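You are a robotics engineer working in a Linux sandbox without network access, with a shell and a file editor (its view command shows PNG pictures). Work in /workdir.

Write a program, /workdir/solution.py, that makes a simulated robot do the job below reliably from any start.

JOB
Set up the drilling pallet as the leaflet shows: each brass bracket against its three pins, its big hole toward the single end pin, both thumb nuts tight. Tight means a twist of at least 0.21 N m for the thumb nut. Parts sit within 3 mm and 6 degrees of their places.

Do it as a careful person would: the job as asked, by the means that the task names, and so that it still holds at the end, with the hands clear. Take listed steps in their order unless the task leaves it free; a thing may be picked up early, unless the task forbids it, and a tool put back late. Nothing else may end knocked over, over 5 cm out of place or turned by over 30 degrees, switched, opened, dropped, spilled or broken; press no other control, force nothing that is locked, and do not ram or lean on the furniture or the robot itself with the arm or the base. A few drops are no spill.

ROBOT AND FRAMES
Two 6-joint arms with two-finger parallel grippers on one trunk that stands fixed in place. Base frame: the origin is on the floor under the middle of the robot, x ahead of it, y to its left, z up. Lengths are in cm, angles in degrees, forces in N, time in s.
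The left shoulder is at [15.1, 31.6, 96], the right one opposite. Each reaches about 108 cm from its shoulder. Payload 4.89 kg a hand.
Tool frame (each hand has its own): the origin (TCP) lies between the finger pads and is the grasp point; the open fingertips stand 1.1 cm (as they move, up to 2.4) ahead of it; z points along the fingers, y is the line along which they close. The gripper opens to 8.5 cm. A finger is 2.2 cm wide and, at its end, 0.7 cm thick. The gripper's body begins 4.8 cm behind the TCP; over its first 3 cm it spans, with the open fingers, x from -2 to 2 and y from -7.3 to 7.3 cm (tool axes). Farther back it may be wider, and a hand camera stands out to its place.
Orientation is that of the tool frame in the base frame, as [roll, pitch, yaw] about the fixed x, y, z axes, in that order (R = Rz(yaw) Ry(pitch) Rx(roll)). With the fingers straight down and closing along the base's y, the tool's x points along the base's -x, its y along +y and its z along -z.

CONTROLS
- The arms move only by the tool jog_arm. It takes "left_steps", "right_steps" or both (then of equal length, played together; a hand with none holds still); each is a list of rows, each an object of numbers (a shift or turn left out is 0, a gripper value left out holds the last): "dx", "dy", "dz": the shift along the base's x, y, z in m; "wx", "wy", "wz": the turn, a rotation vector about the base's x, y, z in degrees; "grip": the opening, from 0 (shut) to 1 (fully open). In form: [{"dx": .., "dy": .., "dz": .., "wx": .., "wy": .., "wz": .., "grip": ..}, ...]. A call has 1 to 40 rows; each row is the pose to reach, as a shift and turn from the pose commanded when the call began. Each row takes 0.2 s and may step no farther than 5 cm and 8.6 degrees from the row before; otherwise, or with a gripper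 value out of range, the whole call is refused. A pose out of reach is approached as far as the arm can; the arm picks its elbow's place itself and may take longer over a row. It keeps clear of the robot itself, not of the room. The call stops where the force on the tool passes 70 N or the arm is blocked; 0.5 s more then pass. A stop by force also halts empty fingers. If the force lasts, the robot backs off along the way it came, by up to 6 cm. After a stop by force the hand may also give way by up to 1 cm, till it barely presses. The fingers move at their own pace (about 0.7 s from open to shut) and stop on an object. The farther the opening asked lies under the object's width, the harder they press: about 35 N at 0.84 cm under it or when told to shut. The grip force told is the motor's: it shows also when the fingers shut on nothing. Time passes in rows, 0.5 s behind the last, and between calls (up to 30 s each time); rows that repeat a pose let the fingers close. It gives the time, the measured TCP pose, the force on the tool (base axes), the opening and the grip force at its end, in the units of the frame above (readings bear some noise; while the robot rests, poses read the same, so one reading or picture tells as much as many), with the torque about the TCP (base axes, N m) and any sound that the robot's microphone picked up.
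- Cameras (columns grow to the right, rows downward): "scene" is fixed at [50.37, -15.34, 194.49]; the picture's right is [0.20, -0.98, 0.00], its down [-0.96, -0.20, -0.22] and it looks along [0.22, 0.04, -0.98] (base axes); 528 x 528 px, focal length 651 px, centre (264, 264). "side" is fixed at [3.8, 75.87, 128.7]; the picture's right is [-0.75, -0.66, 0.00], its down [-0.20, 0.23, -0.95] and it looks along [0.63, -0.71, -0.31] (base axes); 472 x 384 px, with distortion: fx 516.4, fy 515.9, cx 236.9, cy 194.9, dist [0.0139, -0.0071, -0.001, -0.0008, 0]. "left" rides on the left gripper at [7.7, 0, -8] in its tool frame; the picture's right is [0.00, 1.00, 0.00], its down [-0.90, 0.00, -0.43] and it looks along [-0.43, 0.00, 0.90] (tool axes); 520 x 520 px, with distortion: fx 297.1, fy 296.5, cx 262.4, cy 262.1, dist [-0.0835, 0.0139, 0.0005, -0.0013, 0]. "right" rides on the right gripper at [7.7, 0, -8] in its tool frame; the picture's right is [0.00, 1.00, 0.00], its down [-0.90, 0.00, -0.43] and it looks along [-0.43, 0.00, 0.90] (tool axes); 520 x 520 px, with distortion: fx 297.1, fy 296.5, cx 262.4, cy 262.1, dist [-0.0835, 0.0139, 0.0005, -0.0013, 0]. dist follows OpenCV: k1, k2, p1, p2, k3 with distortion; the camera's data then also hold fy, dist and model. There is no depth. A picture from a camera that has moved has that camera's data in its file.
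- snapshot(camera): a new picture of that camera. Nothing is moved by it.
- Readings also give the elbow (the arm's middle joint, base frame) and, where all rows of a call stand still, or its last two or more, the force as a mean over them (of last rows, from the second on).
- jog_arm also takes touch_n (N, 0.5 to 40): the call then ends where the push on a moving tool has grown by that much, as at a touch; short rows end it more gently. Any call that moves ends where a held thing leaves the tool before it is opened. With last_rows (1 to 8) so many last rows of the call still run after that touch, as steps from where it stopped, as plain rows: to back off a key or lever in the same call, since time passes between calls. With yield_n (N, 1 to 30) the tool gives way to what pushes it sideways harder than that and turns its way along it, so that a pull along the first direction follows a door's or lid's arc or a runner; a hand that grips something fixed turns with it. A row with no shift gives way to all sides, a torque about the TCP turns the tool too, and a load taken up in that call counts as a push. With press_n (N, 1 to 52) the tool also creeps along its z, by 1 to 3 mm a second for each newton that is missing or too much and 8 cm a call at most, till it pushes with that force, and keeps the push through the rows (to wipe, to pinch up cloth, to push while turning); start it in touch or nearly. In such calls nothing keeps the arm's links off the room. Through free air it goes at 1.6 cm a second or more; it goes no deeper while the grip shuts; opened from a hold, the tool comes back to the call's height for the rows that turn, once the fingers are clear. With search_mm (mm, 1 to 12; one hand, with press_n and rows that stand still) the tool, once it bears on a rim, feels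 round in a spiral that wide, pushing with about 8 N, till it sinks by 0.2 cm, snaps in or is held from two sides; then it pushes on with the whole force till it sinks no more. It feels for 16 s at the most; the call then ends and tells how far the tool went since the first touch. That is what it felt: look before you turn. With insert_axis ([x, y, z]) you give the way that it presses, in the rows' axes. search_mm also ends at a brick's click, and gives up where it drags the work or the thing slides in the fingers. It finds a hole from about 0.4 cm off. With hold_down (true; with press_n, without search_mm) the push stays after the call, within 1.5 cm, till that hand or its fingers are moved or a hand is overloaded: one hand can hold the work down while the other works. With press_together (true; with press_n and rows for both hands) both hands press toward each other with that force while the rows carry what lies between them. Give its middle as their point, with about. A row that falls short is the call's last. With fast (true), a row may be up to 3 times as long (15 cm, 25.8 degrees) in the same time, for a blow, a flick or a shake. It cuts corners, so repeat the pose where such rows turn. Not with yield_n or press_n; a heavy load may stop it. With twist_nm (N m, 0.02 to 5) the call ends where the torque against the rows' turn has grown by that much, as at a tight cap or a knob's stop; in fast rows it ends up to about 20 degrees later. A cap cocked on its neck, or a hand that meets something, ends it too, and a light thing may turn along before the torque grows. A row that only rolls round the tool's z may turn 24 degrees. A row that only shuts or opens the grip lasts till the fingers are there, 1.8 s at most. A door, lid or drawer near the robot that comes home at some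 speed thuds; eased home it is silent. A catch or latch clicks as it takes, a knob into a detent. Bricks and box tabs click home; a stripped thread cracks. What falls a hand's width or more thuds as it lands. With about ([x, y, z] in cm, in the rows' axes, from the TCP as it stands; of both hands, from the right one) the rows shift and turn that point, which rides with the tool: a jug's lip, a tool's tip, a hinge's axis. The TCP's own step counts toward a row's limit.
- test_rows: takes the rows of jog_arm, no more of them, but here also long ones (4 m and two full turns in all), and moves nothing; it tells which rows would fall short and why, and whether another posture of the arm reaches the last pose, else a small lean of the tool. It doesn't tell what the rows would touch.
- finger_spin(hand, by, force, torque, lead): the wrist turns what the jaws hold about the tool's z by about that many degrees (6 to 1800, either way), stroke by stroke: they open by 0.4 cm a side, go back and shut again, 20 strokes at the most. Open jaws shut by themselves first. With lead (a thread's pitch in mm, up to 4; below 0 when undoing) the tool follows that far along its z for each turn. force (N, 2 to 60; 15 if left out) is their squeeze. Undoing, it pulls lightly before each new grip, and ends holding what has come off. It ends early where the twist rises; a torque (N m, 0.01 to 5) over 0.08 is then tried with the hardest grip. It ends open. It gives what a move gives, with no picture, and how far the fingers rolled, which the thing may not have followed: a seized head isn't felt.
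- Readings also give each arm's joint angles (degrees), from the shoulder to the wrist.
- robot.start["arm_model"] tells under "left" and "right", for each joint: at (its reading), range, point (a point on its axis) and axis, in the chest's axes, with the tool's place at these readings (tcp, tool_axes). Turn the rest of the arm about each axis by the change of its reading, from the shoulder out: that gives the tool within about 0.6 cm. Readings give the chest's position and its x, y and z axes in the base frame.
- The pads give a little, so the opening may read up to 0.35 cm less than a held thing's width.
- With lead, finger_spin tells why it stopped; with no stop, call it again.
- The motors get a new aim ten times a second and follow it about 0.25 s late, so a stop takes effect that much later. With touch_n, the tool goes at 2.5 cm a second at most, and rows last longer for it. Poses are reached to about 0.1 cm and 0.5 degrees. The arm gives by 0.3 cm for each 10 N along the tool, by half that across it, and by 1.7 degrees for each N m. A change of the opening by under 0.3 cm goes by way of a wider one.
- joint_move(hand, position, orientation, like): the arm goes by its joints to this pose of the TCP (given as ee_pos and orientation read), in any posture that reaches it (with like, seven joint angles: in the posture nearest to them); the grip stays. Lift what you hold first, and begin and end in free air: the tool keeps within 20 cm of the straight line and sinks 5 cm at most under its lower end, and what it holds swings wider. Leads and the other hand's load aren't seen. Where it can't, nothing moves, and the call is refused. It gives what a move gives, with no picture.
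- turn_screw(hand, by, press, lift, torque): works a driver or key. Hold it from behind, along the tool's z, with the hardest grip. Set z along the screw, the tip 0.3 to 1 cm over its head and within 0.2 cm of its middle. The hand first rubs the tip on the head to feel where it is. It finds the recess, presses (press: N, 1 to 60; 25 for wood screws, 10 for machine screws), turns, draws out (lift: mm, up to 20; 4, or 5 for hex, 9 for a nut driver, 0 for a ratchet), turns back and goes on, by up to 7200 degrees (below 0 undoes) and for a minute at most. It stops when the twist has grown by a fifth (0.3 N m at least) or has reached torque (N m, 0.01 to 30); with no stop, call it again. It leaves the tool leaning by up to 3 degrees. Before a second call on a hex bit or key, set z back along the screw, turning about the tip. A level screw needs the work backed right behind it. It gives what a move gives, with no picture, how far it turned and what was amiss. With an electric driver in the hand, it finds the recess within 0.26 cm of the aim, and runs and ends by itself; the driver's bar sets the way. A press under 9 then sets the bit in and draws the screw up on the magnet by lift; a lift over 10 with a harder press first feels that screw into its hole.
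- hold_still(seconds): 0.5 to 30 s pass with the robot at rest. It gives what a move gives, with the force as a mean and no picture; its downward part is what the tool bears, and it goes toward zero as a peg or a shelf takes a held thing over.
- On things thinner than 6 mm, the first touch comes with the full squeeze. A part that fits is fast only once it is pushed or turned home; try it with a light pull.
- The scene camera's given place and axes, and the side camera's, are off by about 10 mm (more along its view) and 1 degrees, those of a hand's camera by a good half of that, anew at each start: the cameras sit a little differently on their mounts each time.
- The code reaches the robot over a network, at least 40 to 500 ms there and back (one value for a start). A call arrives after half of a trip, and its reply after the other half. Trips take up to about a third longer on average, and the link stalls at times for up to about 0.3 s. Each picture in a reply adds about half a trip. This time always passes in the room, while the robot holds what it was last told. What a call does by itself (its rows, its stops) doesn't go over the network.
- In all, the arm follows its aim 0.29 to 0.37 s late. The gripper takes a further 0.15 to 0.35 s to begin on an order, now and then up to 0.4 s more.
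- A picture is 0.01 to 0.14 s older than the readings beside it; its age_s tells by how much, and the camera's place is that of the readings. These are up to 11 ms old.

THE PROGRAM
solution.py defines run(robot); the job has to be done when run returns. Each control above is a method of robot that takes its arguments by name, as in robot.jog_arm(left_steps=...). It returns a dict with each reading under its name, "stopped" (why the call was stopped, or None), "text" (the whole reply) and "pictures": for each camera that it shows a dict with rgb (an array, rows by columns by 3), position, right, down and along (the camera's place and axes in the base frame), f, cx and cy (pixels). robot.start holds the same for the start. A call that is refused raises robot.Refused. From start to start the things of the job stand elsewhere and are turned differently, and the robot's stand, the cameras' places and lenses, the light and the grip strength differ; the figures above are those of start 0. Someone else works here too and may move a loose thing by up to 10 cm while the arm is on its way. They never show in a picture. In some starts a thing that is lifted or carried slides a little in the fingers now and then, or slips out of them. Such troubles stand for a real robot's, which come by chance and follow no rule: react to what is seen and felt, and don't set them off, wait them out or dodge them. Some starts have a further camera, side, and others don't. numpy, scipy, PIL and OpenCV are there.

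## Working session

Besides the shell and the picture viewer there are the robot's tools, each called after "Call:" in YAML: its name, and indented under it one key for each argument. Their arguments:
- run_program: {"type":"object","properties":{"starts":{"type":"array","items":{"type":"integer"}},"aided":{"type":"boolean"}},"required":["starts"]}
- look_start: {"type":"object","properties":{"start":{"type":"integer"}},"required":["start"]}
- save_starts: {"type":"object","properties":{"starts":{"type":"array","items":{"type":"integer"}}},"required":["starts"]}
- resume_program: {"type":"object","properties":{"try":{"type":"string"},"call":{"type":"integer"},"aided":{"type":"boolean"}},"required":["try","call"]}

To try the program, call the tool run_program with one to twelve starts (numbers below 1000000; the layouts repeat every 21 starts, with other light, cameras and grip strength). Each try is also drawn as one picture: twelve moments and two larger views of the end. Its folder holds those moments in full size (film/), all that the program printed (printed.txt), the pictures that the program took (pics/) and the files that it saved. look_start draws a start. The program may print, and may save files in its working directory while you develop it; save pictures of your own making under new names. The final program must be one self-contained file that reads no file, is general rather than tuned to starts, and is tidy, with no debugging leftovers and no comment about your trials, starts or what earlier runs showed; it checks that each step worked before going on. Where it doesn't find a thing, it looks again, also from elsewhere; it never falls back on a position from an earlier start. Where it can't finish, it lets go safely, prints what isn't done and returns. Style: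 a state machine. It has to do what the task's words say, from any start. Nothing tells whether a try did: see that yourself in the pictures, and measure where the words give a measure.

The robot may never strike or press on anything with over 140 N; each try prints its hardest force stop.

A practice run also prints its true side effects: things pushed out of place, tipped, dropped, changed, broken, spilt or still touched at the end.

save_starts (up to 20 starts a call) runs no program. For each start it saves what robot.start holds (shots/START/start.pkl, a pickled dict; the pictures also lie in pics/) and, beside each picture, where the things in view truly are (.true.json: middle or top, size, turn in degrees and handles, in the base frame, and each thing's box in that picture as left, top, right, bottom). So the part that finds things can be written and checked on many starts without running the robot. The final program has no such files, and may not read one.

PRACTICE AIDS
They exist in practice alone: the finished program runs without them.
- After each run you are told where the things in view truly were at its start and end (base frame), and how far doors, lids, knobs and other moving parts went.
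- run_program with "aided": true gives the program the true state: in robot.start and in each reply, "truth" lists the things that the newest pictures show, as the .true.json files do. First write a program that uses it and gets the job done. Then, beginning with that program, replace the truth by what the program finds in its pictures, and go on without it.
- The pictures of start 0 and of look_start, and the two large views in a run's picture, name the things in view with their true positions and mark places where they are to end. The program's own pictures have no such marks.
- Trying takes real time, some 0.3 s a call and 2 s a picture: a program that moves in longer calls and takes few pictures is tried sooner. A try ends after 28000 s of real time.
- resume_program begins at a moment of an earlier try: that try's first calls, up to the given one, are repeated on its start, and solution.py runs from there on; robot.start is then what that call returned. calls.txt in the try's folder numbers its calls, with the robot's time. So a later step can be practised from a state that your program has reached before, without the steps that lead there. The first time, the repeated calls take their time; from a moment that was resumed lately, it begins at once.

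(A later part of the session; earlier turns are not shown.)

Call:
run_program:
  starts: [63,64,65,66,67,68,69,70]

```text
start 63: the program ran to its end; ended at 1117 s after 298 calls; force stops 0; side effects: none; picture: runs/024_start63/film.png
truly, at the start (base frame, cm): locating pin middle [86.1, 16.4, 76.3], turned -86.0 degrees; locating pin middle [89.9, 16.6, 76.3], turned -86.0 degrees; locating pin middle [93.7, 16.9, 76.3], turned -86.0 degrees; heel post middle [75.6, 0.6, 77.1], turned 161.0 degrees; rest block middle [67.7, -21.1, 74.6], turned -47.0 degrees; brass bracket middle [76.9, -15.3, 75.8], turned -94.0 degrees; strap clamp middle [100.0, -22.5, 74.6], turned -99.0 degrees; thick washer middle [102.1, 17.5, 76.8], turned -86.0 degrees; locating pin middle [86.3, 12.4, 76.3], turned -86.0 degrees; locating pin middle [90.1, 12.6, 76.3], turned -86.0 degrees; locating pin middle [93.9, 12.9, 76.3], turned -86.0 degrees; heel post middle [70.8, 10.1, 77.1], turned -160.0 degrees; rest block middle [73.7, -39.2, 74.6], turned 144.0 degrees; brass bracket middle [76.8, -27.0, 75.8], turned -63.0 degrees; strap clamp middle [76.6, -7.9, 74.6], turned -144.0 degrees; thick washer middle [102.4, 13.5, 76.8], turned -86.0 degrees
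truly, at the end (base frame, cm): locating pin middle [93.5, -1.5, 76.7], turned -135.0 degrees; locating pin middle [91.7, 0.3, 76.7], turned -121.0 degrees; locating pin middle [87.3, 0.3, 76.7], turned -151.0 degrees; heel post middle [89.5, -15.4, 78.0], turned -139.0 degrees; rest block middle [89.5, -1.5, 76.8], turned -90.0 degrees; brass bracket middle [89.6, -1.4, 79.2], turned -90.0 degrees; strap clamp middle [89.5, -4.8, 81.0], turned -90.0 degrees; thick washer middle [89.6, -4.7, 81.8], turned -81.0 degrees; locating pin middle [91.7, -23.4, 76.7], turned -29.0 degrees; locating pin middle [87.3, -23.4, 76.7], turned -75.0 degrees; locating pin middle [85.5, -21.5, 76.7], turned -121.0 degrees; heel post middle [89.5, -7.7, 78.0], turned -117.0 degrees; rest block middle [89.5, -21.5, 76.8], turned 90.0 degrees; brass bracket middle [89.4, -21.6, 79.2], turned 90.0 degrees; strap clamp middle [89.5, -18.3, 81.0], turned 90.0 degrees; thick washer middle [89.5, -18.4, 81.8], turned -120.0 degrees
Done: the pallet is set up and both thumb nuts are tight.
calls 298 time 1116.5 cpu 93 MB 390

start 64: the program ran to its end; ended at 1126 s after 322 calls; force stops 0; side effects: none; picture: runs/024_start64/film.png
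truly, at the start (base frame, cm): locating pin middle [71.3, 5.3, 76.3], turned -72.0 degrees; locating pin middle [74.9, 6.5, 76.3], turned -72.0 degrees; locating pin middle [78.5, 7.7, 76.3], turned -72.0 degrees; heel post middle [94.4, -0.4, 77.1], turned 167.0 degrees; rest block middle [89.0, 16.4, 74.6], turned 88.0 degrees; brass bracket middle [65.2, -17.2, 75.8], turned -104.0 degrees; strap clamp middle [70.3, -35.5, 74.6], turned 54.0 degrees; thick washer middle [86.6, 10.4, 76.8], turned -72.0 degrees; locating pin middle [72.5, 1.5, 76.3], turned -72.0 degrees; locating pin middle [76.1, 2.7, 76.3], turned -72.0 degrees; locating pin middle [79.8, 3.9, 76.3], turned -72.0 degrees; heel post middle [99.2, -15.3, 77.1], turned 43.0 degrees; rest block middle [67.0, -44.3, 74.6], turned -10.0 degrees; brass bracket middle [78.6, -36.1, 75.8], turned -99.0 degrees; strap clamp middle [87.8, -46.5, 74.6], turned 57.0 degrees; thick washer middle [87.8, 6.6, 76.8], turned -72.0 degrees
truly, at the end (base frame, cm): locating pin middle [88.5, -6.5, 76.7], turned -105.0 degrees; locating pin middle [82.3, -4.6, 76.7], turned -11.0 degrees; locating pin middle [86.7, -4.6, 76.7], turned 16.0 degrees; heel post middle [84.5, -12.7, 78.0], turned -148.0 degrees; rest block middle [84.5, -6.5, 76.8], turned 90.0 degrees; brass bracket middle [84.4, -26.6, 79.2], turned 90.0 degrees; strap clamp middle [84.5, -9.9, 81.0], turned -90.0 degrees; thick washer middle [84.5, -9.7, 81.8], turned -97.0 degrees; locating pin middle [82.3, -28.4, 76.7], turned -17.0 degrees; locating pin middle [86.7, -28.4, 76.7], turned -6.0 degrees; locating pin middle [80.5, -26.5, 76.7], turned -104.0 degrees; heel post middle [84.5, -20.3, 78.0], turned -32.0 degrees; rest block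 middle [84.5, -26.5, 76.8], turned 90.0 degrees; brass bracket middle [84.6, -6.4, 79.2], turned -90.0 degrees; strap clamp middle [84.5, -23.2, 81.0], turned 90.0 degrees; thick washer middle [84.5, -23.3, 81.8], turned -116.0 degrees
Done: the pallet is set up and both thumb nuts are tight.
calls 322 time 1126.2 cpu 103 MB 373

start 65: the program ran to its end; ended at 977 s after 287 calls; force stops 0; side effects: none; picture: runs/024_start65/film.png
truly, at the start (base frame, cm): locating pin middle [66.9, 14.0, 76.3], turned -98.0 degrees; locating pin middle [70.7, 13.4, 76.3], turned -98.0 degrees; locating pin middle [74.4, 12.9, 76.3], turned -98.0 degrees; heel post middle [102.2, 19.8, 77.1], turned 63.0 degrees; rest block middle [72.7, -11.4, 74.6], turned 41.0 degrees; brass bracket middle [66.0, -21.3, 75.8], turned -88.0 degrees; strap clamp middle [84.2, -43.7, 74.6], turned 11.0 degrees; thick washer middle [82.9, 11.7, 76.8], turned -98.0 degrees; locating pin middle [66.4, 10.0, 76.3], turned -98.0 degrees; locating pin middle [70.1, 9.5, 76.3], turned -98.0 degrees; locating pin middle [73.9, 8.9, 76.3], turned -98.0 degrees; heel post middle [93.9, -9.2, 77.1], turned 27.0 degrees; rest block middle [63.5, -28.7, 74.6], turned -155.0 degrees; brass bracket middle [70.4, -27.6, 75.8], turned -171.0 degrees; strap clamp middle [97.5, -33.6, 74.6], turned -22.0 degrees; thick washer middle [82.3, 7.7, 76.8], turned -98.0 degrees
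truly, at the end (base frame, cm): locating pin middle [82.3, -4.6, 76.7], turned -165.0 degrees; locating pin middle [86.7, -4.6, 76.7], turned -29.0 degrees; locating pin middle [88.5, -6.5, 76.7], turned -135.0 degrees; heel post middle [84.5, -12.7, 78.0], turned -12.0 degrees; rest block middle [84.5, -6.5, 76.8], turned 90.0 degrees; brass bracket middle [84.6, -6.4, 79.2], turned -90.0 degrees; strap clamp middle [84.5, -23.2, 81.0], turned 90.0 degrees; thick washer middle [84.5, -9.7, 81.8], turned -99.0 degrees; locating pin middle [80.5, -26.5, 76.7], turned -150.0 degrees; locating pin middle [82.3, -28.4, 76.7], turned -59.0 degrees; locating pin middle [86.7, -28.4, 76.7], turned 164.0 degrees; heel post middle [84.5, -20.3, 78.0], turned -48.0 degrees; rest block middle [84.5, -26.5, 76.8], turned -90.0 degrees; brass bracket middle [84.4, -26.6, 79.2], turned 90.0 degrees; strap clamp middle [84.5, -9.9, 81.0], turned -90.0 degrees; thick washer middle [84.6, -23.3, 81.8], turned -135.0 degrees
Done: the pallet is set up and both thumb nuts are tight.
calls 287 time 976.5 cpu 92 MB 412

start 66: the program ran to its end; ended at 1063 s after 293 calls; force stops 0; side effects: none; picture: runs/024_start66/film.png
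truly, at the start (base frame, cm): locating pin middle [74.6, 13.0, 76.3], turned -78.0 degrees; locating pin middle [78.3, 13.8, 76.3], turned -78.0 degrees; locating pin middle [82.0, 14.7, 76.3], turned -78.0 degrees; heel post middle [89.8, 4.1, 77.1], turned 170.0 degrees; rest block middle [88.3, -38.3, 74.6], turned 141.0 degrees; brass bracket middle [68.9, -13.8, 75.8], turned -86.0 degrees; strap clamp middle [96.6, -32.9, 74.6], turned 101.0 degrees; thick washer middle [90.4, 16.5, 76.8], turned -78.0 degrees; locating pin middle [75.5, 9.1, 76.3], turned -78.0 degrees; locating pin middle [79.2, 9.9, 76.3], turned -78.0 degrees; locating pin middle [82.9, 10.7, 76.3], turned -78.0 degrees; heel post middle [99.0, -15.8, 77.1], turned 100.0 degrees; rest block middle [96.5, -4.5, 74.6], turned 26.0 degrees; brass bracket middle [67.4, -30.7, 75.8], turned -20.0 degrees; strap clamp middle [98.1, -24.9, 74.6], turned 12.0 degrees; thick washer middle [91.2, 12.6, 76.8], turned -78.0 degrees
truly, at the end (base frame, cm): locating pin middle [88.5, -6.5, 76.7], turned -106.0 degrees; locating pin middle [86.7, -4.7, 76.7], turned 180.0 degrees; locating pin middle [82.3, -4.7, 76.7], turned -135.0 degrees; heel post middle [84.5, -12.7, 78.0], turned -145.0 degrees; rest block middle [84.5, -26.5, 76.8], turned 90.0 degrees; brass bracket middle [84.6, -6.4, 79.2], turned -90.0 degrees; strap clamp middle [84.5, -23.3, 81.0], turned 90.0 degrees; thick washer middle [84.5, -9.8, 81.8], turned -121.0 degrees; locating pin middle [86.7, -28.4, 76.7], turned 180.0 degrees; locating pin middle [82.3, -28.4, 76.7], turned -11.0 degrees; locating pin middle [80.5, -26.5, 76.7], turned -120.0 degrees; heel post middle [84.5, -20.3, 78.0], turned 25.0 degrees;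 rest block middle [84.5, -6.6, 76.8], turned 90.0 degrees; brass bracket middle [84.4, -26.6, 79.2], turned 90.0 degrees; strap clamp middle [84.5, -9.9, 81.0], turned -90.0 degrees; thick washer middle [84.5, -23.4, 81.8], turned -113.0 degrees
Done: the pallet is set up and both thumb nuts are tight.
calls 293 time 1062.8 cpu 106 MB 390

start 67: the program ran to its end; ended at 1158 s after 343 calls; force stops 0; side effects: none; picture: runs/024_start67/film.png
truly, at the start (base frame, cm): locating pin middle [78.7, 7.4, 76.3], turned -65.0 degrees; locating pin middle [82.2, 9.0, 76.3], turned -65.0 degrees; locating pin middle [85.6, 10.6, 76.3], turned -65.0 degrees; heel post middle [65.0, 2.0, 77.1], turned 101.0 degrees; rest block middle [97.9, -18.3, 74.6], turned 131.0 degrees; brass bracket middle [66.5, -14.5, 75.8], turned -105.0 degrees; strap clamp middle [100.5, -39.6, 74.6], turned 90.0 degrees; thick washer middle [93.4, 14.1, 76.8], turned -65.0 degrees; locating pin middle [80.4, 3.7, 76.3], turned -65.0 degrees; locating pin middle [83.9, 5.3, 76.3], turned -65.0 degrees; locating pin middle [87.3, 6.9, 76.3], turned -65.0 degrees; heel post middle [67.7, -6.2, 77.1], turned 171.0 degrees; rest block middle [73.5, -5.0, 74.6], turned -154.0 degrees; brass bracket middle [67.0, -20.0, 75.8], turned -92.0 degrees; strap clamp middle [80.8, -43.7, 74.6], turned -110.0 degrees; thick washer middle [95.0, 10.5, 76.8], turned -65.0 degrees
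truly, at the end (base frame, cm): locating pin middle [88.5, -6.5, 76.7], turned -90.0 degrees; locating pin middle [86.7, -4.6, 76.7], turned -165.0 degrees; locating pin middle [82.3, -4.6, 76.7], turned -152.0 degrees; heel post middle [84.5, -12.7, 78.0], turned 146.0 degrees; rest block middle [84.5, -26.5, 76.8], turned 90.0 degrees; brass bracket middle [84.6, -6.4, 79.2], turned -90.0 degrees; strap clamp middle [84.5, -9.8, 81.0], turned -90.0 degrees; thick washer middle [84.6, -9.7, 81.8], turned -99.0 degrees; locating pin middle [86.7, -28.4, 76.7], turned 11.0 degrees; locating pin middle [82.3, -28.4, 76.7], turned 168.0 degrees; locating pin middle [80.5, -26.5, 76.7], turned -106.0 degrees; heel post middle [84.5, -20.3, 78.0], turned -129.0 degrees; rest block middle [84.5, -6.5, 76.8], turned 90.0 degrees; brass bracket middle [84.4, -26.6, 79.2], turned 90.0 degrees; strap clamp middle [84.5, -23.2, 81.0], turned 90.0 degrees; thick washer middle [84.5, -23.3, 81.8], turned -111.0 degrees
Trouble: the thumb nut is not where it was
Done: the pallet is set up and both thumb nuts are tight.
calls 343 time 1158.0 cpu 141 MB 452

start 68: the program ran to its end; ended at 1111 s after 322 calls; force stops 0; side effects: none; picture: runs/024_start68/film.png
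truly, at the start (base frame, cm): locating pin middle [77.7, 19.0, 76.3], turned -89.0 degrees; locating pin middle [81.5, 19.0, 76.3], turned -89.0 degrees; locating pin middle [85.2, 19.1, 76.3], turned -89.0 degrees; heel post middle [89.8, 25.0, 77.1], turned -178.0 degrees; rest block middle [78.6, -0.7, 74.6], turned -161.0 degrees; brass bracket middle [76.9, -11.3, 75.8], turned -66.0 degrees; strap clamp middle [75.7, -32.9, 74.6], turned 63.0 degrees; thick washer middle [93.7, 19.2, 76.8], turned -89.0 degrees; locating pin middle [77.7, 15.0, 76.3], turned -89.0 degrees; locating pin middle [81.5, 15.0, 76.3], turned -89.0 degrees; locating pin middle [85.3, 15.1, 76.3], turned -89.0 degrees; heel post middle [101.2, -4.2, 77.1], turned 167.0 degrees; rest block middle [75.1, 8.7, 74.6], turned -110.0 degrees; brass bracket middle [70.3, -20.2, 75.8], turned 56.0 degrees; strap clamp middle [100.7, -13.5, 74.6], turned -132.0 degrees; thick washer middle [93.8, 15.2, 76.8], turned -89.0 degrees
truly, at the end (base frame, cm): locating pin middle [93.5, -1.5, 76.7], turned -105.0 degrees; locating pin middle [91.7, 0.3, 76.7], turned -119.0 degrees; locating pin middle [87.3, 0.3, 76.7], turned -149.0 degrees; heel post middle [89.5, -7.7, 78.0], turned 166.0 degrees; rest block middle [89.5, -21.5, 76.8], turned 91.0 degrees; brass bracket middle [89.6, -1.4, 79.2], turned -90.0 degrees; strap clamp middle [89.5, -18.3, 81.0], turned 90.0 degrees; thick washer middle [89.5, -4.7, 81.8], turned -119.0 degrees; locating pin middle [91.7, -23.4, 76.7], turned 165.0 degrees; locating pin middle [87.3, -23.4, 76.7], turned -45.0 degrees; locating pin middle [85.5, -21.5, 76.7], turned -135.0 degrees; heel post middle [89.5, -15.3, 78.0], turned 94.0 degrees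; rest block middle [89.5, -1.5, 76.8], turned -90.0 degrees; brass bracket middle [89.4, -21.6, 79.2], turned 90.0 degrees; strap clamp middle [89.6, -4.9, 81.0], turned -90.0 degrees; thick washer middle [89.4, -18.3, 81.8], turned -97.0 degrees
Done: the pallet is set up and both thumb nuts are tight.
calls 322 time 1110.5 cpu 105 MB 384

start 69: the program ran to its end; ended at 1177 s after 333 calls; force stops 0; side effects: none; picture: runs/024_start69/film.png
truly, at the start (base frame, cm): locating pin middle [74.5, 13.3, 76.3], turned -94.0 degrees; locating pin middle [78.3, 13.1, 76.3], turned -94.0 degrees; locating pin middle [82.1, 12.9, 76.3], turned -94.0 degrees; heel post middle [102.5, 22.3, 77.1], turned 67.0 degrees; rest block middle [65.9, 9.6, 74.6], turned 109.0 degrees; brass bracket middle [72.7, -11.6, 75.8], turned -100.0 degrees; strap clamp middle [76.4, -35.4, 74.6], turned -164.0 degrees; thick washer middle [90.6, 12.4, 76.8], turned -94.0 degrees; locating pin middle [74.3, 9.3, 76.3], turned -94.0 degrees; locating pin middle [78.1, 9.1, 76.3], turned -94.0 degrees; locating pin middle [81.9, 8.9, 76.3], turned -94.0 degrees; heel post middle [95.5, -3.9, 77.1], turned 128.0 degrees; rest block middle [64.4, -14.0, 74.6], turned 90.0 degrees; brass bracket middle [70.5, -21.1, 75.8], turned -76.0 degrees; strap clamp middle [87.4, -37.5, 74.6], turned -137.0 degrees; thick washer middle [90.4, 8.4, 76.8], turned -94.0 degrees
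truly, at the end (base frame, cm): locating pin middle [86.7, 0.3, 76.7], turned -151.0 degrees; locating pin middle [82.3, 0.3, 76.7], turned -149.0 degrees; locating pin middle [88.5, -1.6, 76.7], turned -74.0 degrees; heel post middle [84.5, -7.7, 78.0], turned -8.0 degrees; rest block middle [84.5, -1.6, 76.8], turned 90.0 degrees; brass bracket middle [84.6, -1.4, 79.2], turned -90.0 degrees; strap clamp middle [84.5, -4.8, 81.0], turned -90.0 degrees; thick washer middle [84.5, -4.8, 81.8], turned -121.0 degrees; locating pin middle [80.5, -21.5, 76.7], turned -135.0 degrees; locating pin middle [86.7, -23.4, 76.7], turned 167.0 degrees; locating pin middle [82.3, -23.4, 76.7], turned -45.0 degrees; heel post middle [84.5, -15.3, 78.0], turned 39.0 degrees; rest block middle [84.5, -21.5, 76.8], turned 90.0 degrees; brass bracket middle [84.4, -21.6, 79.2], turned 91.0 degrees; strap clamp middle [84.5, -18.2, 81.0], turned 90.0 degrees; thick washer middle [84.5, -18.3, 81.8], turned -116.0 degrees
Done: the pallet is set up and both thumb nuts are tight.
calls 333 time 1176.4 cpu 100 MB 411

start 70: the program ran to its end; ended at 7 s after 11 calls; force stops 0; side effects: none; picture: runs/024_start70/film.png
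truly, at the start (base frame, cm): locating pin middle [76.8, 16.4, 76.3], turned -93.0 degrees; locating pin middle [80.6, 16.3, 76.3], turned -93.0 degrees; locating pin middle [84.4, 16.1, 76.3], turned -93.0 degrees; heel post middle [71.5, -1.4, 77.1], turned -13.0 degrees; rest block middle [77.0, 0.8, 74.6], turned -172.0 degrees; brass bracket middle [73.2, -10.3, 75.8], turned 122.0 degrees; strap clamp middle [106.7, -15.6, 74.6], turned -63.0 degrees; thick washer middle [92.9, 15.7, 76.8], turned -93.0 degrees; locating pin middle [76.6, 12.4, 76.3], turned -93.0 degrees; locating pin middle [80.4, 12.3, 76.3], turned -93.0 degrees; locating pin middle [84.2, 12.1, 76.3], turned -93.0 degrees; heel post middle [82.0, -3.9, 77.1], turned 111.0 degrees; rest block middle [104.9, -8.0, 74.6], turned -84.0 degrees; brass bracket middle [72.3, -27.5, 75.8], turned 22.0 degrees; strap clamp middle [73.3, -37.8, 74.6], turned -172.0 degrees; thick washer middle [92.7, 11.7, 76.8], turned -93.0 degrees
truly, at the end (base frame, cm): locating pin middle [76.8, 16.4, 76.3], turned -93.0 degrees; locating pin middle [80.6, 16.3, 76.3], turned -93.0 degrees; locating pin middle [84.4, 16.1, 76.3], turned -93.0 degrees; heel post middle [71.5, -1.4, 77.1], turned -13.0 degrees; rest block middle [77.0, 0.8, 74.6], turned -172.0 degrees; brass bracket middle [73.2, -10.3, 75.8], turned 122.0 degrees; strap clamp middle [106.7, -15.6, 74.6], turned -63.0 degrees; thick washer middle [92.9, 15.7, 76.8], turned -93.0 degrees; locating pin middle [76.6, 12.4, 76.3], turned -93.0 degrees; locating pin middle [80.4, 12.3, 76.3], turned -93.0 degrees; locating pin middle [84.2, 12.1, 76.3], turned -93.0 degrees; heel post middle [82.0, -3.9, 77.1], turned 111.0 degrees; rest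 block middle [104.9, -8.0, 74.6], turned -84.0 degrees; brass bracket middle [72.3, -27.5, 75.8], turned 22.0 degrees; strap clamp middle [73.3, -37.8, 74.6], turned -172.0 degrees; thick washer middle [92.7, 11.7, 76.8], turned -93.0 degrees
Trouble: the pallet is not to be seen
Trouble: the pallet is not to be seen
Trouble: the pallet is not to be seen
Trouble: the pallet is not to be seen
Trouble: the pallet is not to be seen
Trouble: the pallet is not to be seen
Trouble: the pallet is not to be seen
Trouble: the pallet is not to be seen
Trouble: the pallet is not to be seen
Not done: the pallet was not found.
calls 11 time 4.7 cpu 1 MB 130
```

```bash
cd /workdir; ls runs/024_start70/pics | head; sed -n 1,112p src/b_vision.py; grep -n -A45 "^def found_slab" src/b_vision.py; cp $(ls runs/024_start70/pics/*scene.png | tail -1) v/b.png
```

```text
000_left.json
000_left.png
000_right.json
000_right.png
000_scene.json
000_scene.png
000_side.json
000_side.png
003_scene.json
003_scene.png
# ---------------------------------------------------------------- pictures

EDGE_BINS = 12


def ramp(values, low, high):
    return np.clip((values - low) / (high - low), 0, 1).astype(np.float32)


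def sampled(image, pixels, border=0.0):
    grid = np.asarray(pixels, np.float32)
    flat = grid if grid.ndim == 3 else grid.reshape(1, -1, 2)
    values = cv2.remap(image, flat, None, cv2.INTER_LINEAR, borderValue=[border] * 4)
    return values.reshape(grid.shape[:-1] + image.shape[2:])


def disc(radius):
    return cv2.getStructuringElement(cv2.MORPH_ELLIPSE, (2 * int(radius) + 1,) * 2)


def blobs(mask):
    return cv2.findContours(mask.astype(np.uint8), cv2.RETR_EXTERNAL, cv2.CHAIN_APPROX_NONE)[0]


def told_pose(picture):
    """The camera's pose as the picture gives it."""
    pose = shift(*picture["position"])
    axes = np.column_stack([picture[name] for name in ("right", "down", "along")])
    pose[:3, :3] = Rotation.from_matrix(axes).as_matrix()
    return pose


class View:
    """A picture with its camera. Where hidden is set, the robot is in the way."""

    def __init__(self, picture):
        self.rgb = np.asarray(picture["rgb"], np.float32)
        self.pose = told_pose(picture)
        self.focal = np.array([picture["f"], picture.get("fy", picture["f"])])
        self.centre = np.array([picture["cx"], picture["cy"]]) - 0.5
        self.lens = np.array(picture.get("dist", np.zeros(5)), float)
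        self.hidden = np.zeros(self.rgb.shape[:2], np.float32)
        self.picture, self.smaller = picture, {}

    def reduced(self, factor):
        """The same view with fewer pixels."""
        if factor <= 1:
            return self
        if factor not in self.smaller:
            view = self.smaller[factor] = View(self.picture)
            view.rgb, view.hidden = (cv2.resize(image, None, None, 1 / factor, 1 / factor, cv2.INTER_AREA)
                                     for image in (self.rgb, self.hidden))
            view.focal, view.centre = self.focal / factor, (self.centre + 0.5) / factor - 0.5
        self.smaller[factor].pose = self.pose
        return self.smaller[factor]

    def copy(self):
        """The same view, free of the maps that have been worked out from it."""
        view = View(self.picture)
        view.pose, view.hidden = self.pose, self.hidden.copy()
        return view

    def without(self, things):
        """The same view, blind to the edges of these things, given as (shape, pose)."""
        view = self.copy()
        for shape, pose in things:
            outline = Trace(self, shape, pose, things)
            strokes = outline.across[:, ::-1] * (1, -1) * max(shape.radius / 30, 0.1) * self.scale(pose[:3, 3])
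            ends = np.stack([outline.pixels - strokes, outline.pixels + strokes], 1)
            cv2.polylines(view.hidden, np.round(ends * 8).astype(np.int32), False, 1, 3, shift=3)
        return view

    @property
    def eye(self):
        return self.pose[:3, 3]

    def project(self, points):
        local = (np.asarray(points) - self.eye) @ self.pose[:3, :3]
        depth = np.maximum(local[..., 2], norm(local[..., :2], axis=-1) / 3 + 1e-6)
        x, y = local[..., 0] / depth, local[..., 1] / depth
        k1, k2, p1, p2, k3 = self.lens
        r = x * x + y * y
        gain = 1 + r * (k1 + r * (k2 + r * k3))
        bent = (x * gain + 2 * p1 * x * y + p2 * (r + 2 * x * x),
                y * gain + 2 * p2 * x * y + p1 * (r + 2 * y * y))
        return np.stack(bent, -1) * self.focal + self.centre

    def on_level(self, pixels, height):
        """Where the rays through these pixels meet a level plane."""
        bent = (np.reshape(pixels, (-1, 1, 2)) - self.centre) / self.focal
        flat = cv2.undistortPoints(bent, np.eye(3), self.lens)[:, 0]
        rays = np.c_[flat, np.ones(len(flat))] @ self.pose[:3, :3].T
        return self.eye + rays * ((height - self.eye[2]) / np.minimum(rays[:, 2:], -0.05))

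    def scale(self, point):
        """Pixels per cm at a point."""
        return self.focal[0] / norm(point - self.eye)

    def shows(self, pixels):
        return sampled(self.hidden, pixels, 1.0) < 0.1

    def silhouette(self, bodies, margin=0):
        """The pixels covered by convex bodies, each given by its corners."""
        mask = np.zeros(self.hidden.shape, np.uint8)
        for corners in bodies:
            hull = cv2.convexHull(np.round(self.project(corners) * 8).astype(np.int32))
            cv2.fillConvexPoly(mask, hull, 1, shift=3)
        return cv2.dilate(mask, disc(margin)) > 0

    def covered_by(self, shape, pose, margin=0):
        return self.silhouette([placed(pose, solid.corners) for solid in shape.solids], margin)

341:def found_slab(view, shape, tint, level):
342-    """Finds the pallet or the rack, whose frame lies at that level, as a patch of colour."""
343-    slab = shape.solids[0].corners
344-    size, top = np.ptp(slab, axis=0)[:2], level + slab[:, 2].max()
345-    scale = view.focal[0] / (view.eye[2] - top)
346-    mask = cv2.morphologyEx((view.tints[tint] > 0.5).astype(np.uint8), cv2.MORPH_CLOSE, disc(0.7 * scale))
347-    mask = ndimage.binary_fill_holes(mask).astype(np.uint8)
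348-    fits = []
349-    for blob in blobs(cv2.morphologyEx(mask, cv2.MORPH_OPEN, disc(size[1] * scale / 6))):
350-        ground = view.on_level(blob, top)[:, :2].astype(np.float32)
351-        centre, sides, yaw = cv2.minAreaRect(ground)
352-        if np.all(abs(np.sort(sides)[::-1] / size - 1) < 0.35):
353-            pose = shift(*centre, level) @ turn((yaw + 90 * (sides[0] < sides[1])) * Z)
354-            fits.append(found_near([view], shape, pose, 2.5, range(-8, 9, 2)))
355-    return max(fits, key=lambda fit: fit.score, default=Fit(np.eye(4)))
356-
357-
358-def found_leaflet(view, middle):
359-    """Finds the leaflet by its lower edge: paper behind it, bench before it and at its ends."""
360-    ground = lattice((0, -55, 0), (50, 55, 0), 0.5)[:, :, 0]
361-    pattern = np.ones((10, 92), np.float32)
362-    pattern[4:, 4:-4] = -1
363-    best, pose = -np.inf, None
364-    for yaw in range(-45, 46):
365-        frame = shift(*middle) @ turn(yaw * Z)
366-        wood = sampled(view.tints["bench"], view.project(placed(frame, ground)), 0.5)
367-        votes = cv2.matchTemplate(wood - 0.5, pattern, cv2.TM_CCORR)
368-        i, j = np.unravel_index(votes.argmax(), votes.shape)
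369-        if votes[i, j] > best:
370-            best, pose = votes[i, j], frame @ shift(*ground[i + 3, j + 45])
371-    return pose if best > 0.2 * pattern.size else None
372-
373-
374-def stances(kind, rest, pitch):
375-    """The attitudes that look different, as a part lying in one way is turned on the spot."""
376-    axis = rest[2, :3]
377-    alike = np.sum(kind.twins[:, :3, :3] @ axis @ axis > 0.999)
378-    return [turn(yaw * Z) @ rest for yaw in np.arange(0, 360 / alike if alike < 4 else 1, pitch)]
379-
380-
381-def leanings(kind, attitude):
382-    """The attitudes that look different, as a part is tipped from this one in any direction."""
383-    found, known = [], np.zeros((0, 4, 4))
384-    tips = [(0, 0)] + [(tip, way) for tip, pitch in ((12, 60), (24, 30), (38, 30), (52, 30)) for way in range(0, 360, pitch)]
385-    for (tip, way), yaw in product(tips, (0, -10, 10)):
386-        leaning = turn(tip * turn(way * Z)[:3, 0]) @ turn(yaw * Z) @ attitude
```

View /workdir/v/b.png

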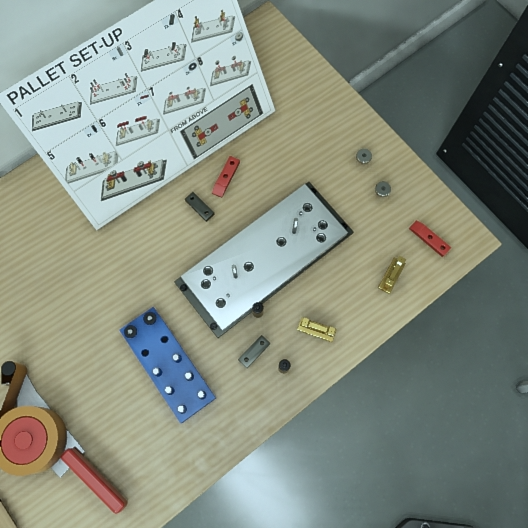

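```bash
cd /workdir; sed -n 136,164p src/b_vision.py; sed -n 189,340p src/b_vision.py; grep -n -A10 "^PALLET_HEIGHT\|^PALLET =" src/a_geometry.py | head -40; cat dev/util.py
```

```text
            clear = (along ** 3 / ((xx + yy + 1e-3) ** 2 * floor)).astype(np.float32) * (self.hidden < 0.2)
            maps.append(cv2.GaussianBlur(cv2.dilate(clear, disc(1)), (0, 0), 0.8))
        return np.array(maps)

    @cached_property
    def tints(self):
        """How well each pixel fits each colour, judged against the bench's own colour."""
        red, green, blue = np.log(cv2.GaussianBlur(self.rgb, (0, 0), 0.7) + 12).transpose(2, 0, 1)
        warm, yellow = red - green, green - blue
        woody = (warm > 0.03) & (warm < 0.35) & (yellow > 0.17) & (yellow < 0.55) & (green > 4.3)
        if woody.mean() < 0.02:
            woody[:] = True
        bench_warm, bench_yellow, bench_light = (np.median(c[woody]) for c in (warm, yellow, green))
        warm, yellow, light = warm - bench_warm, yellow - bench_yellow, green - bench_light
        pale = ramp(-(warm + yellow), 0.12, 0.24)
        tints = {"red": ramp(warm, 0.2, 0.4), "blue": ramp(-(warm + yellow), 0.65, 0.9)}
        plain = (1 - tints["red"]) * (1 - tints["blue"])
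        tints["brass"] = np.maximum(ramp(yellow - 1.2 * warm, 0.08, 0.2) * ramp(yellow, -0.2, -0.1),
                                    ramp(light, 0.25, 0.35) * ramp(yellow - 1.2 * warm, -0.08, 0.02)) * plain
        plain *= 1 - tints["brass"]
        tints["black"] = np.maximum(ramp(-light, 0.7, 1.0), pale * ramp(-light, 0.15, 0.5)) * plain
        tints["grey"] = np.maximum(pale * plain, tints["black"])
        tints["steel"] = np.maximum(pale, ramp(-light, 0.3, 0.6)) * plain
        tints["white"] = pale * plain * ramp(light, -0.45, -0.25)
        tints["bench"] = plain * (1 - tints["grey"])
        return tints


# ---------------------------------------------------------------- fitting shapes to pictures
class Trace:
    """The outline of a shape as one view would show it."""

    def __init__(self, view, shape, pose, blockers=(), whole=False):
        points, normals, contour, hole = shape.outline(placed(inv(pose), view.eye))
        points, normals = placed(pose, points), normals @ pose[:3, :3].T
        pixels = view.project(points)
        seen = view.shows(pixels) | whole
        for other, where in blockers:
            back = inv(where)
            seen &= ~other.cuts(placed(back, view.eye), placed(back, points), 0.995)
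        self.view, self.seen = view, seen.mean()
        self.points, self.pixels, self.contour, self.hole = (
            values[seen] for values in (points, pixels, contour, hole))
        self.motion = np.stack([view.project(self.points + 0.01 * axis) - self.pixels
                                for axis in (X, Y, Z)], -1) * 100
        tangents = np.cross(normals[seen], self.points - view.eye)
        across = unit(np.einsum("nij,nj->ni", self.motion, tangents))[:, ::-1] * (1, -1)
        outward = np.einsum("ni,nij,nj->n", across, self.motion, normals[seen])
        self.across = across * np.sign(outward)[:, None]
        self.weights = np.where(self.contour, 1.0, np.where(self.hole, 0.7, 0.35))

    def nearest_edges(self, reach):
        """For each point, the way in pixels to the likeliest edge, and how clear that is."""
        if not len(self.pixels):
            return np.zeros(0), np.zeros(0)
        way = np.arange(-reach - 1, reach + 1.01, 0.5)
        line = self.pixels[:, None] + way[:, None] * self.across[:, None]
        gx, gy = (sampled(gradient, line) for gradient in self.view.gradients)
        nx, ny = self.across.T[:, :, None, None]
        across = np.sqrt(((gx * nx + gy * ny) ** 2).mean(2))
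        along = np.sqrt(((gx * ny - gy * nx) ** 2).mean(2))[:, 2:-2]
        before, peak, after = across[:, :-4], across[:, 2:-2], across[:, 4:]
        crest = (peak >= across[:, 1:-3]) & (peak >= across[:, 3:-1]) & (peak > 1.5 * along)
        merit = crest * peak / (peak + 15) * np.exp(-(way[2:-2] / reach) ** 2)
        best = np.arange(len(line)), merit.argmax(1)
        bend = np.maximum(2 * peak[best] - before[best] - after[best], 1e-3)
        offsets = way[2:-2][best[1]] + np.clip((after[best] - before[best]) / (2 * bend), -0.5, 0.5)
        return offsets, crest[best] * ramp(peak[best], 2.0, 6.0)


def judged(views, shape, pose, blockers=()):
    """How well the views agree with a shape in this pose."""
    hits, weights, holes, colours, seen = [], [], [], [], []
    for view in views:
        outline = Trace(view, shape, pose, blockers)
        offsets, clear = outline.nearest_edges(1.5)
        slack = 0.5 + 0.02 * view.scale(pose[:3, 3])
        hits.append(clear * ramp(abs(offsets), 2 * slack, slack))
        weights.append(outline.weights)
        holes.append(outline.hole)
        seen.append(outline.seen)
        if len(outline.points) > 2:
            inside = view.covered_by(shape, pose) & view.silhouette([outline.points]) & (view.hidden == 0)
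            colours.extend(view.tints[shape.tint][inside])
    hits, weights, holes = map(np.concatenate, (hits, weights, holes))
    if not colours:
        return Fit(pose)
    return Fit(pose, np.average(hits, weights=weights), hits[holes].sum() / max(holes.sum(), 1),
               float(np.mean(colours)), max(seen))


def refined(views, shape, pose, free, blockers=(), reaches=(3, 2.5, 2, 1.5, 1.5)):
    """Moves a pose, in the ways that are free, until its outline lies on the pictures' edges."""
    moved = np.zeros(free.shape[1])
    for reach in reaches:
        pivot = placed(pose, shape.middle)
        rows, offsets, weights = [], [], []
        for view in views:
            outline = Trace(view, shape, pose, blockers)
            offset, clear = outline.nearest_edges(reach)
            pull = np.einsum("ni,nij->nj", outline.across, outline.motion)
            rows.append(np.c_[pull, np.radians(np.cross(outline.points - pivot, pull))] @ free)
            offsets.append(offset)
            weights.append(clear * outline.weights)
        rows, offsets, weights = map(np.concatenate, (rows, offsets, weights))
        step = np.zeros_like(moved)
        for _ in range(5):
            trust = weights / (1 + ((offsets - rows @ step) / (0.4 * reach)) ** 2)
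            step = np.linalg.solve(rows.T * trust @ rows + np.eye(len(step)),
                                   rows.T @ (trust * offsets) - moved)
        moved += step
        change = free @ step
        pose = shift(*(pivot + change[:3])) @ turn(change[3:]) @ shift(*-pivot) @ pose
    return judged(views, shape, pose, blockers)


def matches(views, shape, attitudes, middles, blockers=()):
    """Scores the shape's outline for each attitude (rows) at each place of its middle."""
    centre = middles.mean(0)
    scores = np.zeros((len(attitudes), len(middles)))
    for view in views:
        origin = np.round(view.project(centre)).astype(int)
        spots = np.round(view.project(middles) - view.project(centre)).astype(int).clip(-90, 90)
        low, size = spots.min(0), np.ptp(spots, axis=0) + 1
        span = int(min(1.6 * shape.radius * view.scale(centre), 250)) + 6
        window = np.float32([[1, 0, span - origin[0] - low[0]], [0, 1, span - origin[1] - low[1]]])
        layers = [*view.edge_maps, cv2.GaussianBlur(view.tints[shape.tint], (0, 0), 1)]
        layers = np.array([cv2.warpAffine(layer * (1 - view.hidden), window, tuple(size + 2 * span))
                           for layer in layers])
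        patches = sliding_window_view(layers, size[::-1], axis=(1, 2))
        inset = np.clip(0.2 * view.scale(centre), 1.5, 3)
        for row, attitude in enumerate(attitudes):
            outline = Trace(view, shape, shift(*centre) @ attitude @ shift(*-shape.middle), blockers, whole=True)
            rim, outward = outline.pixels[outline.contour], outline.across[outline.contour] * inset
            if len(rim) < 5:
                continue
            bins = np.round(heading(outline.across) / 180 * EDGE_BINS).astype(int) % EDGE_BINS
            layer = np.r_[bins, np.full(2 * len(rim), EDGE_BINS)]
            pixels = np.vstack([outline.pixels, rim - outward, rim + outward]) - origin + span
            u, v = np.round(pixels).astype(int).clip(0, 2 * span).T
            weight = np.r_[outline.weights / outline.weights.sum(), np.repeat([0.5, -0.25], len(rim)) / len(rim)]
            total = np.tensordot(weight.astype(np.float32), patches[layer, v, u], 1)
            scores[row] += total[spots[:, 1] - low[1], spots[:, 0] - low[0]]
    return scores / len(views)


def search_pitch(shape):
    """The size of a pixel, in cm, that will do to find a shape."""
    return min(shape.radius / 24, 0.2)


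def coarse_views(views, shape, place):
    return [view.reduced(round(view.scale(place) * search_pitch(shape))) for view in views]


def searched(views, shape, attitudes, middles, free, blockers=(), tries=3):
    """The best fits, in order, among the given attitudes and places of the shape's middle."""
    coarse = coarse_views(views, shape, middles[0])
    scores = matches(coarse, shape, attitudes, middles, blockers if free is SLIDING else ())
    fits = []
    for row in np.argsort(-scores.max(1))[:tries]:
        middle = middles[scores[row].argmax()]
        near = middles[norm(middles - middle, axis=1) < 0.5]
        middle = near[matches(coarse, shape, [attitudes[row]], near, blockers).argmax()]
        pose = shift(*middle) @ attitudes[row] @ shift(*-shape.middle)
        pose = refined(coarse, shape, pose, free, blockers, (2.5, 2, 1.5)).pose
        fits.append(refined(views, shape, pose, free, blockers))
    return sorted(fits, key=lambda fit: -fit.score)


def attitude_of(pose):
    return shift(*-pose[:3, 3]) @ pose


def found_near(views, shape, pose, reach, yaws=(0,), blockers=()):
    """The best fit of a shape that may have slid by reach, and turned by one of the yaws."""
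    offsets = lattice((-reach, -reach, 0), (reach, reach, 0), search_pitch(shape)).reshape(-1, 3)
    attitudes = [turn(yaw * Z) @ attitude_of(pose) for yaw in yaws]
    return searched(views, shape, attitudes, placed(pose, shape.middle) + offsets, SLIDING, blockers)[0]


195:PALLET_HEIGHT = 2.2
196-HEEL_X, STUD_X, WORK_X = 3.8, 6.8, 10.0
197-STUD_TOP = 6.5
198-PIN_HOLES = [(WORK_X, -3.925), (11.825, -2.2), (11.825, 2.2)]
199-BUSH_RADIUS = 0.93
200-BUSHES = np.array([(s * x, s * y, 0) for s in (1, -1) for x, y in PIN_HOLES + [(HEEL_X, 0)]])
201:PALLET = Shape(
202-    "grey",
203-    [box(both(14.5), both(6.2), (-1.45, 0)), box(both(16), both(6.5), (-PALLET_HEIGHT, -1.45))]
204-    + [Cylinder(0.38, 0, STUD_TOP, x) for x in both(STUD_X)]
205-    + [Cylinder(0.28, 0, 0.8, x, y) for x, y in product(both(WORK_X), both(2))],
206-    [(centre, BUSH_RADIUS, Z) for centre in BUSHES], pitch=0.45)
207-
208-RACK_HOLES = list(product((-8.15, -4.35, -0.55, 3.55), both(2)))
209-RACK_PEGS = list(product([7.95], both(2)))
210-RACK = Shape("blue", [box(both(9.78), both(3.55), (0, 1.45))], pitch=0.45)
211-PEGS = Shape("grey", [Cylinder(r, 1.45, top, x, y)
import pickle, json, glob, os, cv2, numpy as np
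np.set_printoptions(suppress=True, linewidth=200, precision=3)
def start(s): return pickle.load(open(f'/workdir/shots/{s}/start.pkl','rb'))
def truth(s):
    seen={}
    for f in glob.glob(f'/workdir/shots/{s}/pics/*.true.json'):
        for t in json.load(open(f))['things']: seen[(t['name'],tuple(t['centre']))]=t
    return list(seen.values())
def loadpic(f):
    j=json.load(open(f[:-4]+'.json'))
    for k in ('position','right','down','along','dist'):
        if k in j: j[k]=np.array(j[k],float)
    j['rgb']=cv2.imread(f)[:,:,::-1].copy(); return j
def proj(c,P):
    q=(np.asarray(P,float)-c['position'])@np.array([c['right'],c['down'],c['along']]).T
    x,y=q[...,0]/q[...,2],q[...,1]/q[...,2]
    k1,k2,p1,p2,k3=c.get('dist',np.zeros(5)); r=x*x+y*y; g=1+r*(k1+r*(k2+r*k3))
    return np.stack([c['f']*(x*g+2*p1*x*y+p2*(r+2*x*x))+c['cx'],c.get('fy',c['f'])*(y*g+p1*(r+2*y*y)+2*p2*x*y)+c['cy']],-1)
def sheet(ims,n,path,rgb=True):
    h=max(i.shape[0] for i in ims);w=max(i.shape[1] for i in ims)
    ims=[np.pad(i if i.ndim==3 else np.dstack([i]*3),((0,h-i.shape[0]),(0,w-i.shape[1]),(0,0))) for i in ims]
    while len(ims)%n: ims.append(ims[0]*0)
    o=np.vstack([np.hstack(ims[i:i+n]) for i in range(0,len(ims),n)])
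    cv2.imwrite(path,o[:,:,::-1] if rgb else o)
def lastrun(k=-1): return sorted(glob.glob('/workdir/runs/*'),key=lambda d:int(os.path.basename(d).split('_')[0]))[k]
```

Call:
save_starts:
  starts: [70,1000,1001,1002,1003,1004,1005,1006,1007,1008,1009,1010,1011,1012,1013,1014,1015,1016,1017,1018]

```text
shots/70: start.pkl, pics/000_scene.true.json, pics/000_right.true.json, pics/000_left.true.json, pics/000_side.true.json
shots/1000: start.pkl, pics/000_scene.true.json, pics/000_right.true.json, pics/000_left.true.json, pics/000_side.true.json
shots/1001: start.pkl, pics/000_scene.true.json, pics/000_right.true.json, pics/000_left.true.json, pics/000_side.true.json
shots/1002: start.pkl, pics/000_scene.true.json, pics/000_right.true.json, pics/000_left.true.json, pics/000_side.true.json
shots/1003: start.pkl, pics/000_scene.true.json, pics/000_right.true.json, pics/000_left.true.json, pics/000_side.true.json
shots/1004: start.pkl, pics/000_scene.true.json, pics/000_right.true.json, pics/000_left.true.json, pics/000_side.true.json
shots/1005: start.pkl, pics/000_scene.true.json, pics/000_right.true.json, pics/000_left.true.json, pics/000_side.true.json
shots/1006: start.pkl, pics/000_scene.true.json, pics/000_right.true.json, pics/000_left.true.json, pics/000_side.true.json
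shots/1007: start.pkl, pics/000_scene.true.json, pics/000_right.true.json, pics/000_left.true.json, pics/000_side.true.json
shots/1008: start.pkl, pics/000_scene.true.json, pics/000_right.true.json, pics/000_left.true.json, pics/000_side.true.json
shots/1009: start.pkl, pics/000_scene.true.json, pics/000_right.true.json, pics/000_left.true.json, pics/000_side.true.json
shots/1010: start.pkl, pics/000_scene.true.json, pics/000_right.true.json, pics/000_left.true.json, pics/000_side.true.json
shots/1011: start.pkl, pics/000_scene.true.json, pics/000_right.true.json, pics/000_left.true.json, pics/000_side.true.json
shots/1012: start.pkl, pics/000_scene.true.json, pics/000_right.true.json, pics/000_left.true.json, pics/000_side.true.json
shots/1013: start.pkl, pics/000_scene.true.json, pics/000_right.true.json, pics/000_left.true.json, pics/000_side.true.json
shots/1014: start.pkl, pics/000_scene.true.json, pics/000_right.true.json, pics/000_left.true.json, pics/000_side.true.json
shots/1015: start.pkl, pics/000_scene.true.json, pics/000_right.true.json, pics/000_left.true.json, pics/000_side.true.json
shots/1016: start.pkl, pics/000_scene.true.json, pics/000_right.true.json, pics/000_left.true.json, pics/000_side.true.json
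shots/1017: start.pkl, pics/000_scene.true.json, pics/000_right.true.json, pics/000_left.true.json, pics/000_side.true.json
shots/1018: start.pkl, pics/000_scene.true.json, pics/000_right.true.json, pics/000_left.true.json, pics/000_side.true.json
```

Call:
save_starts:
  starts: [1019,1020,1021,1022,1023,1024,1025,1026,1027,1028,1029,1030,1031,1032,1033,1034,1035,1036,1037,1038]

```text
shots/1019: start.pkl, pics/000_scene.true.json, pics/000_right.true.json, pics/000_left.true.json, pics/000_side.true.json
shots/1020: start.pkl, pics/000_scene.true.json, pics/000_right.true.json, pics/000_left.true.json, pics/000_side.true.json
shots/1021: start.pkl, pics/000_scene.true.json, pics/000_right.true.json, pics/000_left.true.json, pics/000_side.true.json
shots/1022: start.pkl, pics/000_scene.true.json, pics/000_right.true.json, pics/000_left.true.json, pics/000_side.true.json
shots/1023: start.pkl, pics/000_scene.true.json, pics/000_right.true.json, pics/000_left.true.json, pics/000_side.true.json
shots/1024: start.pkl, pics/000_scene.true.json, pics/000_right.true.json, pics/000_left.true.json, pics/000_side.true.json
shots/1025: start.pkl, pics/000_scene.true.json, pics/000_right.true.json, pics/000_left.true.json, pics/000_side.true.json
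shots/1026: start.pkl, pics/000_scene.true.json, pics/000_right.true.json, pics/000_left.true.json, pics/000_side.true.json
shots/1027: start.pkl, pics/000_scene.true.json, pics/000_right.true.json, pics/000_left.true.json, pics/000_side.true.json
shots/1028: start.pkl, pics/000_scene.true.json, pics/000_right.true.json, pics/000_left.true.json, pics/000_side.true.json
shots/1029: start.pkl, pics/000_scene.true.json, pics/000_right.true.json, pics/000_left.true.json, pics/000_side.true.json
shots/1030: start.pkl, pics/000_scene.true.json, pics/000_right.true.json, pics/000_left.true.json, pics/000_side.true.json
shots/1031: start.pkl, pics/000_scene.true.json, pics/000_right.true.json, pics/000_left.true.json, pics/000_side.true.json
shots/1032: start.pkl, pics/000_scene.true.json, pics/000_right.true.json, pics/000_left.true.json, pics/000_side.true.json
shots/1033: start.pkl, pics/000_scene.true.json, pics/000_right.true.json, pics/000_left.true.json, pics/000_side.true.json
shots/1034: start.pkl, pics/000_scene.true.json, pics/000_right.true.json, pics/000_left.true.json, pics/000_side.true.json
shots/1035: start.pkl, pics/000_scene.true.json, pics/000_right.true.json, pics/000_left.true.json, pics/000_side.true.json
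shots/1036: start.pkl, pics/000_scene.true.json, pics/000_right.true.json, pics/000_left.true.json, pics/000_side.true.json
shots/1037: start.pkl, pics/000_scene.true.json, pics/000_right.true.json, pics/000_left.true.json, pics/000_side.true.json
shots/1038: start.pkl, pics/000_scene.true.json, pics/000_right.true.json, pics/000_left.true.json, pics/000_side.true.json
```

Call:
save_starts:
  starts: [1039,1040,1041,1042,1043,1044,1045,1046,1047,1048,1049,1050,1051,1052,1053,1054,1055,1056,1057,1058]

```text
shots/1039: start.pkl, pics/000_scene.true.json, pics/000_right.true.json, pics/000_left.true.json, pics/000_side.true.json
shots/1040: start.pkl, pics/000_scene.true.json, pics/000_right.true.json, pics/000_left.true.json, pics/000_side.true.json
shots/1041: start.pkl, pics/000_scene.true.json, pics/000_right.true.json, pics/000_left.true.json, pics/000_side.true.json
shots/1042: start.pkl, pics/000_scene.true.json, pics/000_right.true.json, pics/000_left.true.json, pics/000_side.true.json
shots/1043: start.pkl, pics/000_scene.true.json, pics/000_right.true.json, pics/000_left.true.json, pics/000_side.true.json
shots/1044: start.pkl, pics/000_scene.true.json, pics/000_right.true.json, pics/000_left.true.json, pics/000_side.true.json
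shots/1045: start.pkl, pics/000_scene.true.json, pics/000_right.true.json, pics/000_left.true.json, pics/000_side.true.json
shots/1046: start.pkl, pics/000_scene.true.json, pics/000_right.true.json, pics/000_left.true.json, pics/000_side.true.json
shots/1047: start.pkl, pics/000_scene.true.json, pics/000_right.true.json, pics/000_left.true.json, pics/000_side.true.json
shots/1048: start.pkl, pics/000_scene.true.json, pics/000_right.true.json, pics/000_left.true.json, pics/000_side.true.json
shots/1049: start.pkl, pics/000_scene.true.json, pics/000_right.true.json, pics/000_left.true.json, pics/000_side.true.json
shots/1050: start.pkl, pics/000_scene.true.json, pics/000_right.true.json, pics/000_left.true.json, pics/000_side.true.json
shots/1051: start.pkl, pics/000_scene.true.json, pics/000_right.true.json, pics/000_left.true.json, pics/000_side.true.json
shots/1052: start.pkl, pics/000_scene.true.json, pics/000_right.true.json, pics/000_left.true.json, pics/000_side.true.json
shots/1053: start.pkl, pics/000_scene.true.json, pics/000_right.true.json, pics/000_left.true.json, pics/000_side.true.json
shots/1054: start.pkl, pics/000_scene.true.json, pics/000_right.true.json, pics/000_left.true.json, pics/000_side.true.json
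shots/1055: start.pkl, pics/000_scene.true.json, pics/000_right.true.json, pics/000_left.true.json, pics/000_side.true.json
shots/1056: start.pkl, pics/000_scene.true.json, pics/000_right.true.json, pics/000_left.true.json, pics/000_side.true.json
shots/1057: start.pkl, pics/000_scene.true.json, pics/000_right.true.json, pics/000_left.true.json, pics/000_side.true.json
shots/1058: start.pkl, pics/000_scene.true.json, pics/000_right.true.json, pics/000_left.true.json, pics/000_side.true.json
```

Call:
save_starts:
  starts: [1059,1060,1061,1062,1063,1064,1065,1066,1067,1068,1069,1070,1071,1072,1073,1074,1075,1076,1077,1078]

```text
shots/1059: start.pkl, pics/000_scene.true.json, pics/000_right.true.json, pics/000_left.true.json, pics/000_side.true.json
shots/1060: start.pkl, pics/000_scene.true.json, pics/000_right.true.json, pics/000_left.true.json, pics/000_side.true.json
shots/1061: start.pkl, pics/000_scene.true.json, pics/000_right.true.json, pics/000_left.true.json, pics/000_side.true.json
shots/1062: start.pkl, pics/000_scene.true.json, pics/000_right.true.json, pics/000_left.true.json, pics/000_side.true.json
shots/1063: start.pkl, pics/000_scene.true.json, pics/000_right.true.json, pics/000_left.true.json, pics/000_side.true.json
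shots/1064: start.pkl, pics/000_scene.true.json, pics/000_right.true.json, pics/000_left.true.json, pics/000_side.true.json
shots/1065: start.pkl, pics/000_scene.true.json, pics/000_right.true.json, pics/000_left.true.json, pics/000_side.true.json
shots/1066: start.pkl, pics/000_scene.true.json, pics/000_right.true.json, pics/000_left.true.json, pics/000_side.true.json
shots/1067: start.pkl, pics/000_scene.true.json, pics/000_right.true.json, pics/000_left.true.json, pics/000_side.true.json
shots/1068: start.pkl, pics/000_scene.true.json, pics/000_right.true.json, pics/000_left.true.json, pics/000_side.true.json
shots/1069: start.pkl, pics/000_scene.true.json, pics/000_right.true.json, pics/000_left.true.json, pics/000_side.true.json
shots/1070: start.pkl, pics/000_scene.true.json, pics/000_right.true.json, pics/000_left.true.json, pics/000_side.true.json
shots/1071: start.pkl, pics/000_scene.true.json, pics/000_right.true.json, pics/000_left.true.json, pics/000_side.true.json
shots/1072: start.pkl, pics/000_scene.true.json, pics/000_right.true.json, pics/000_left.true.json, pics/000_side.true.json
shots/1073: start.pkl, pics/000_scene.true.json, pics/000_right.true.json, pics/000_left.true.json, pics/000_side.true.json
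shots/1074: start.pkl, pics/000_scene.true.json, pics/000_right.true.json, pics/000_left.true.json, pics/000_side.true.json
shots/1075: start.pkl, pics/000_scene.true.json, pics/000_right.true.json, pics/000_left.true.json, pics/000_side.true.json
shots/1076: start.pkl, pics/000_scene.true.json, pics/000_right.true.json, pics/000_left.true.json, pics/000_side.true.json
shots/1077: start.pkl, pics/000_scene.true.json, pics/000_right.true.json, pics/000_left.true.json, pics/000_side.true.json
shots/1078: start.pkl, pics/000_scene.true.json, pics/000_right.true.json, pics/000_left.true.json, pics/000_side.true.json
```

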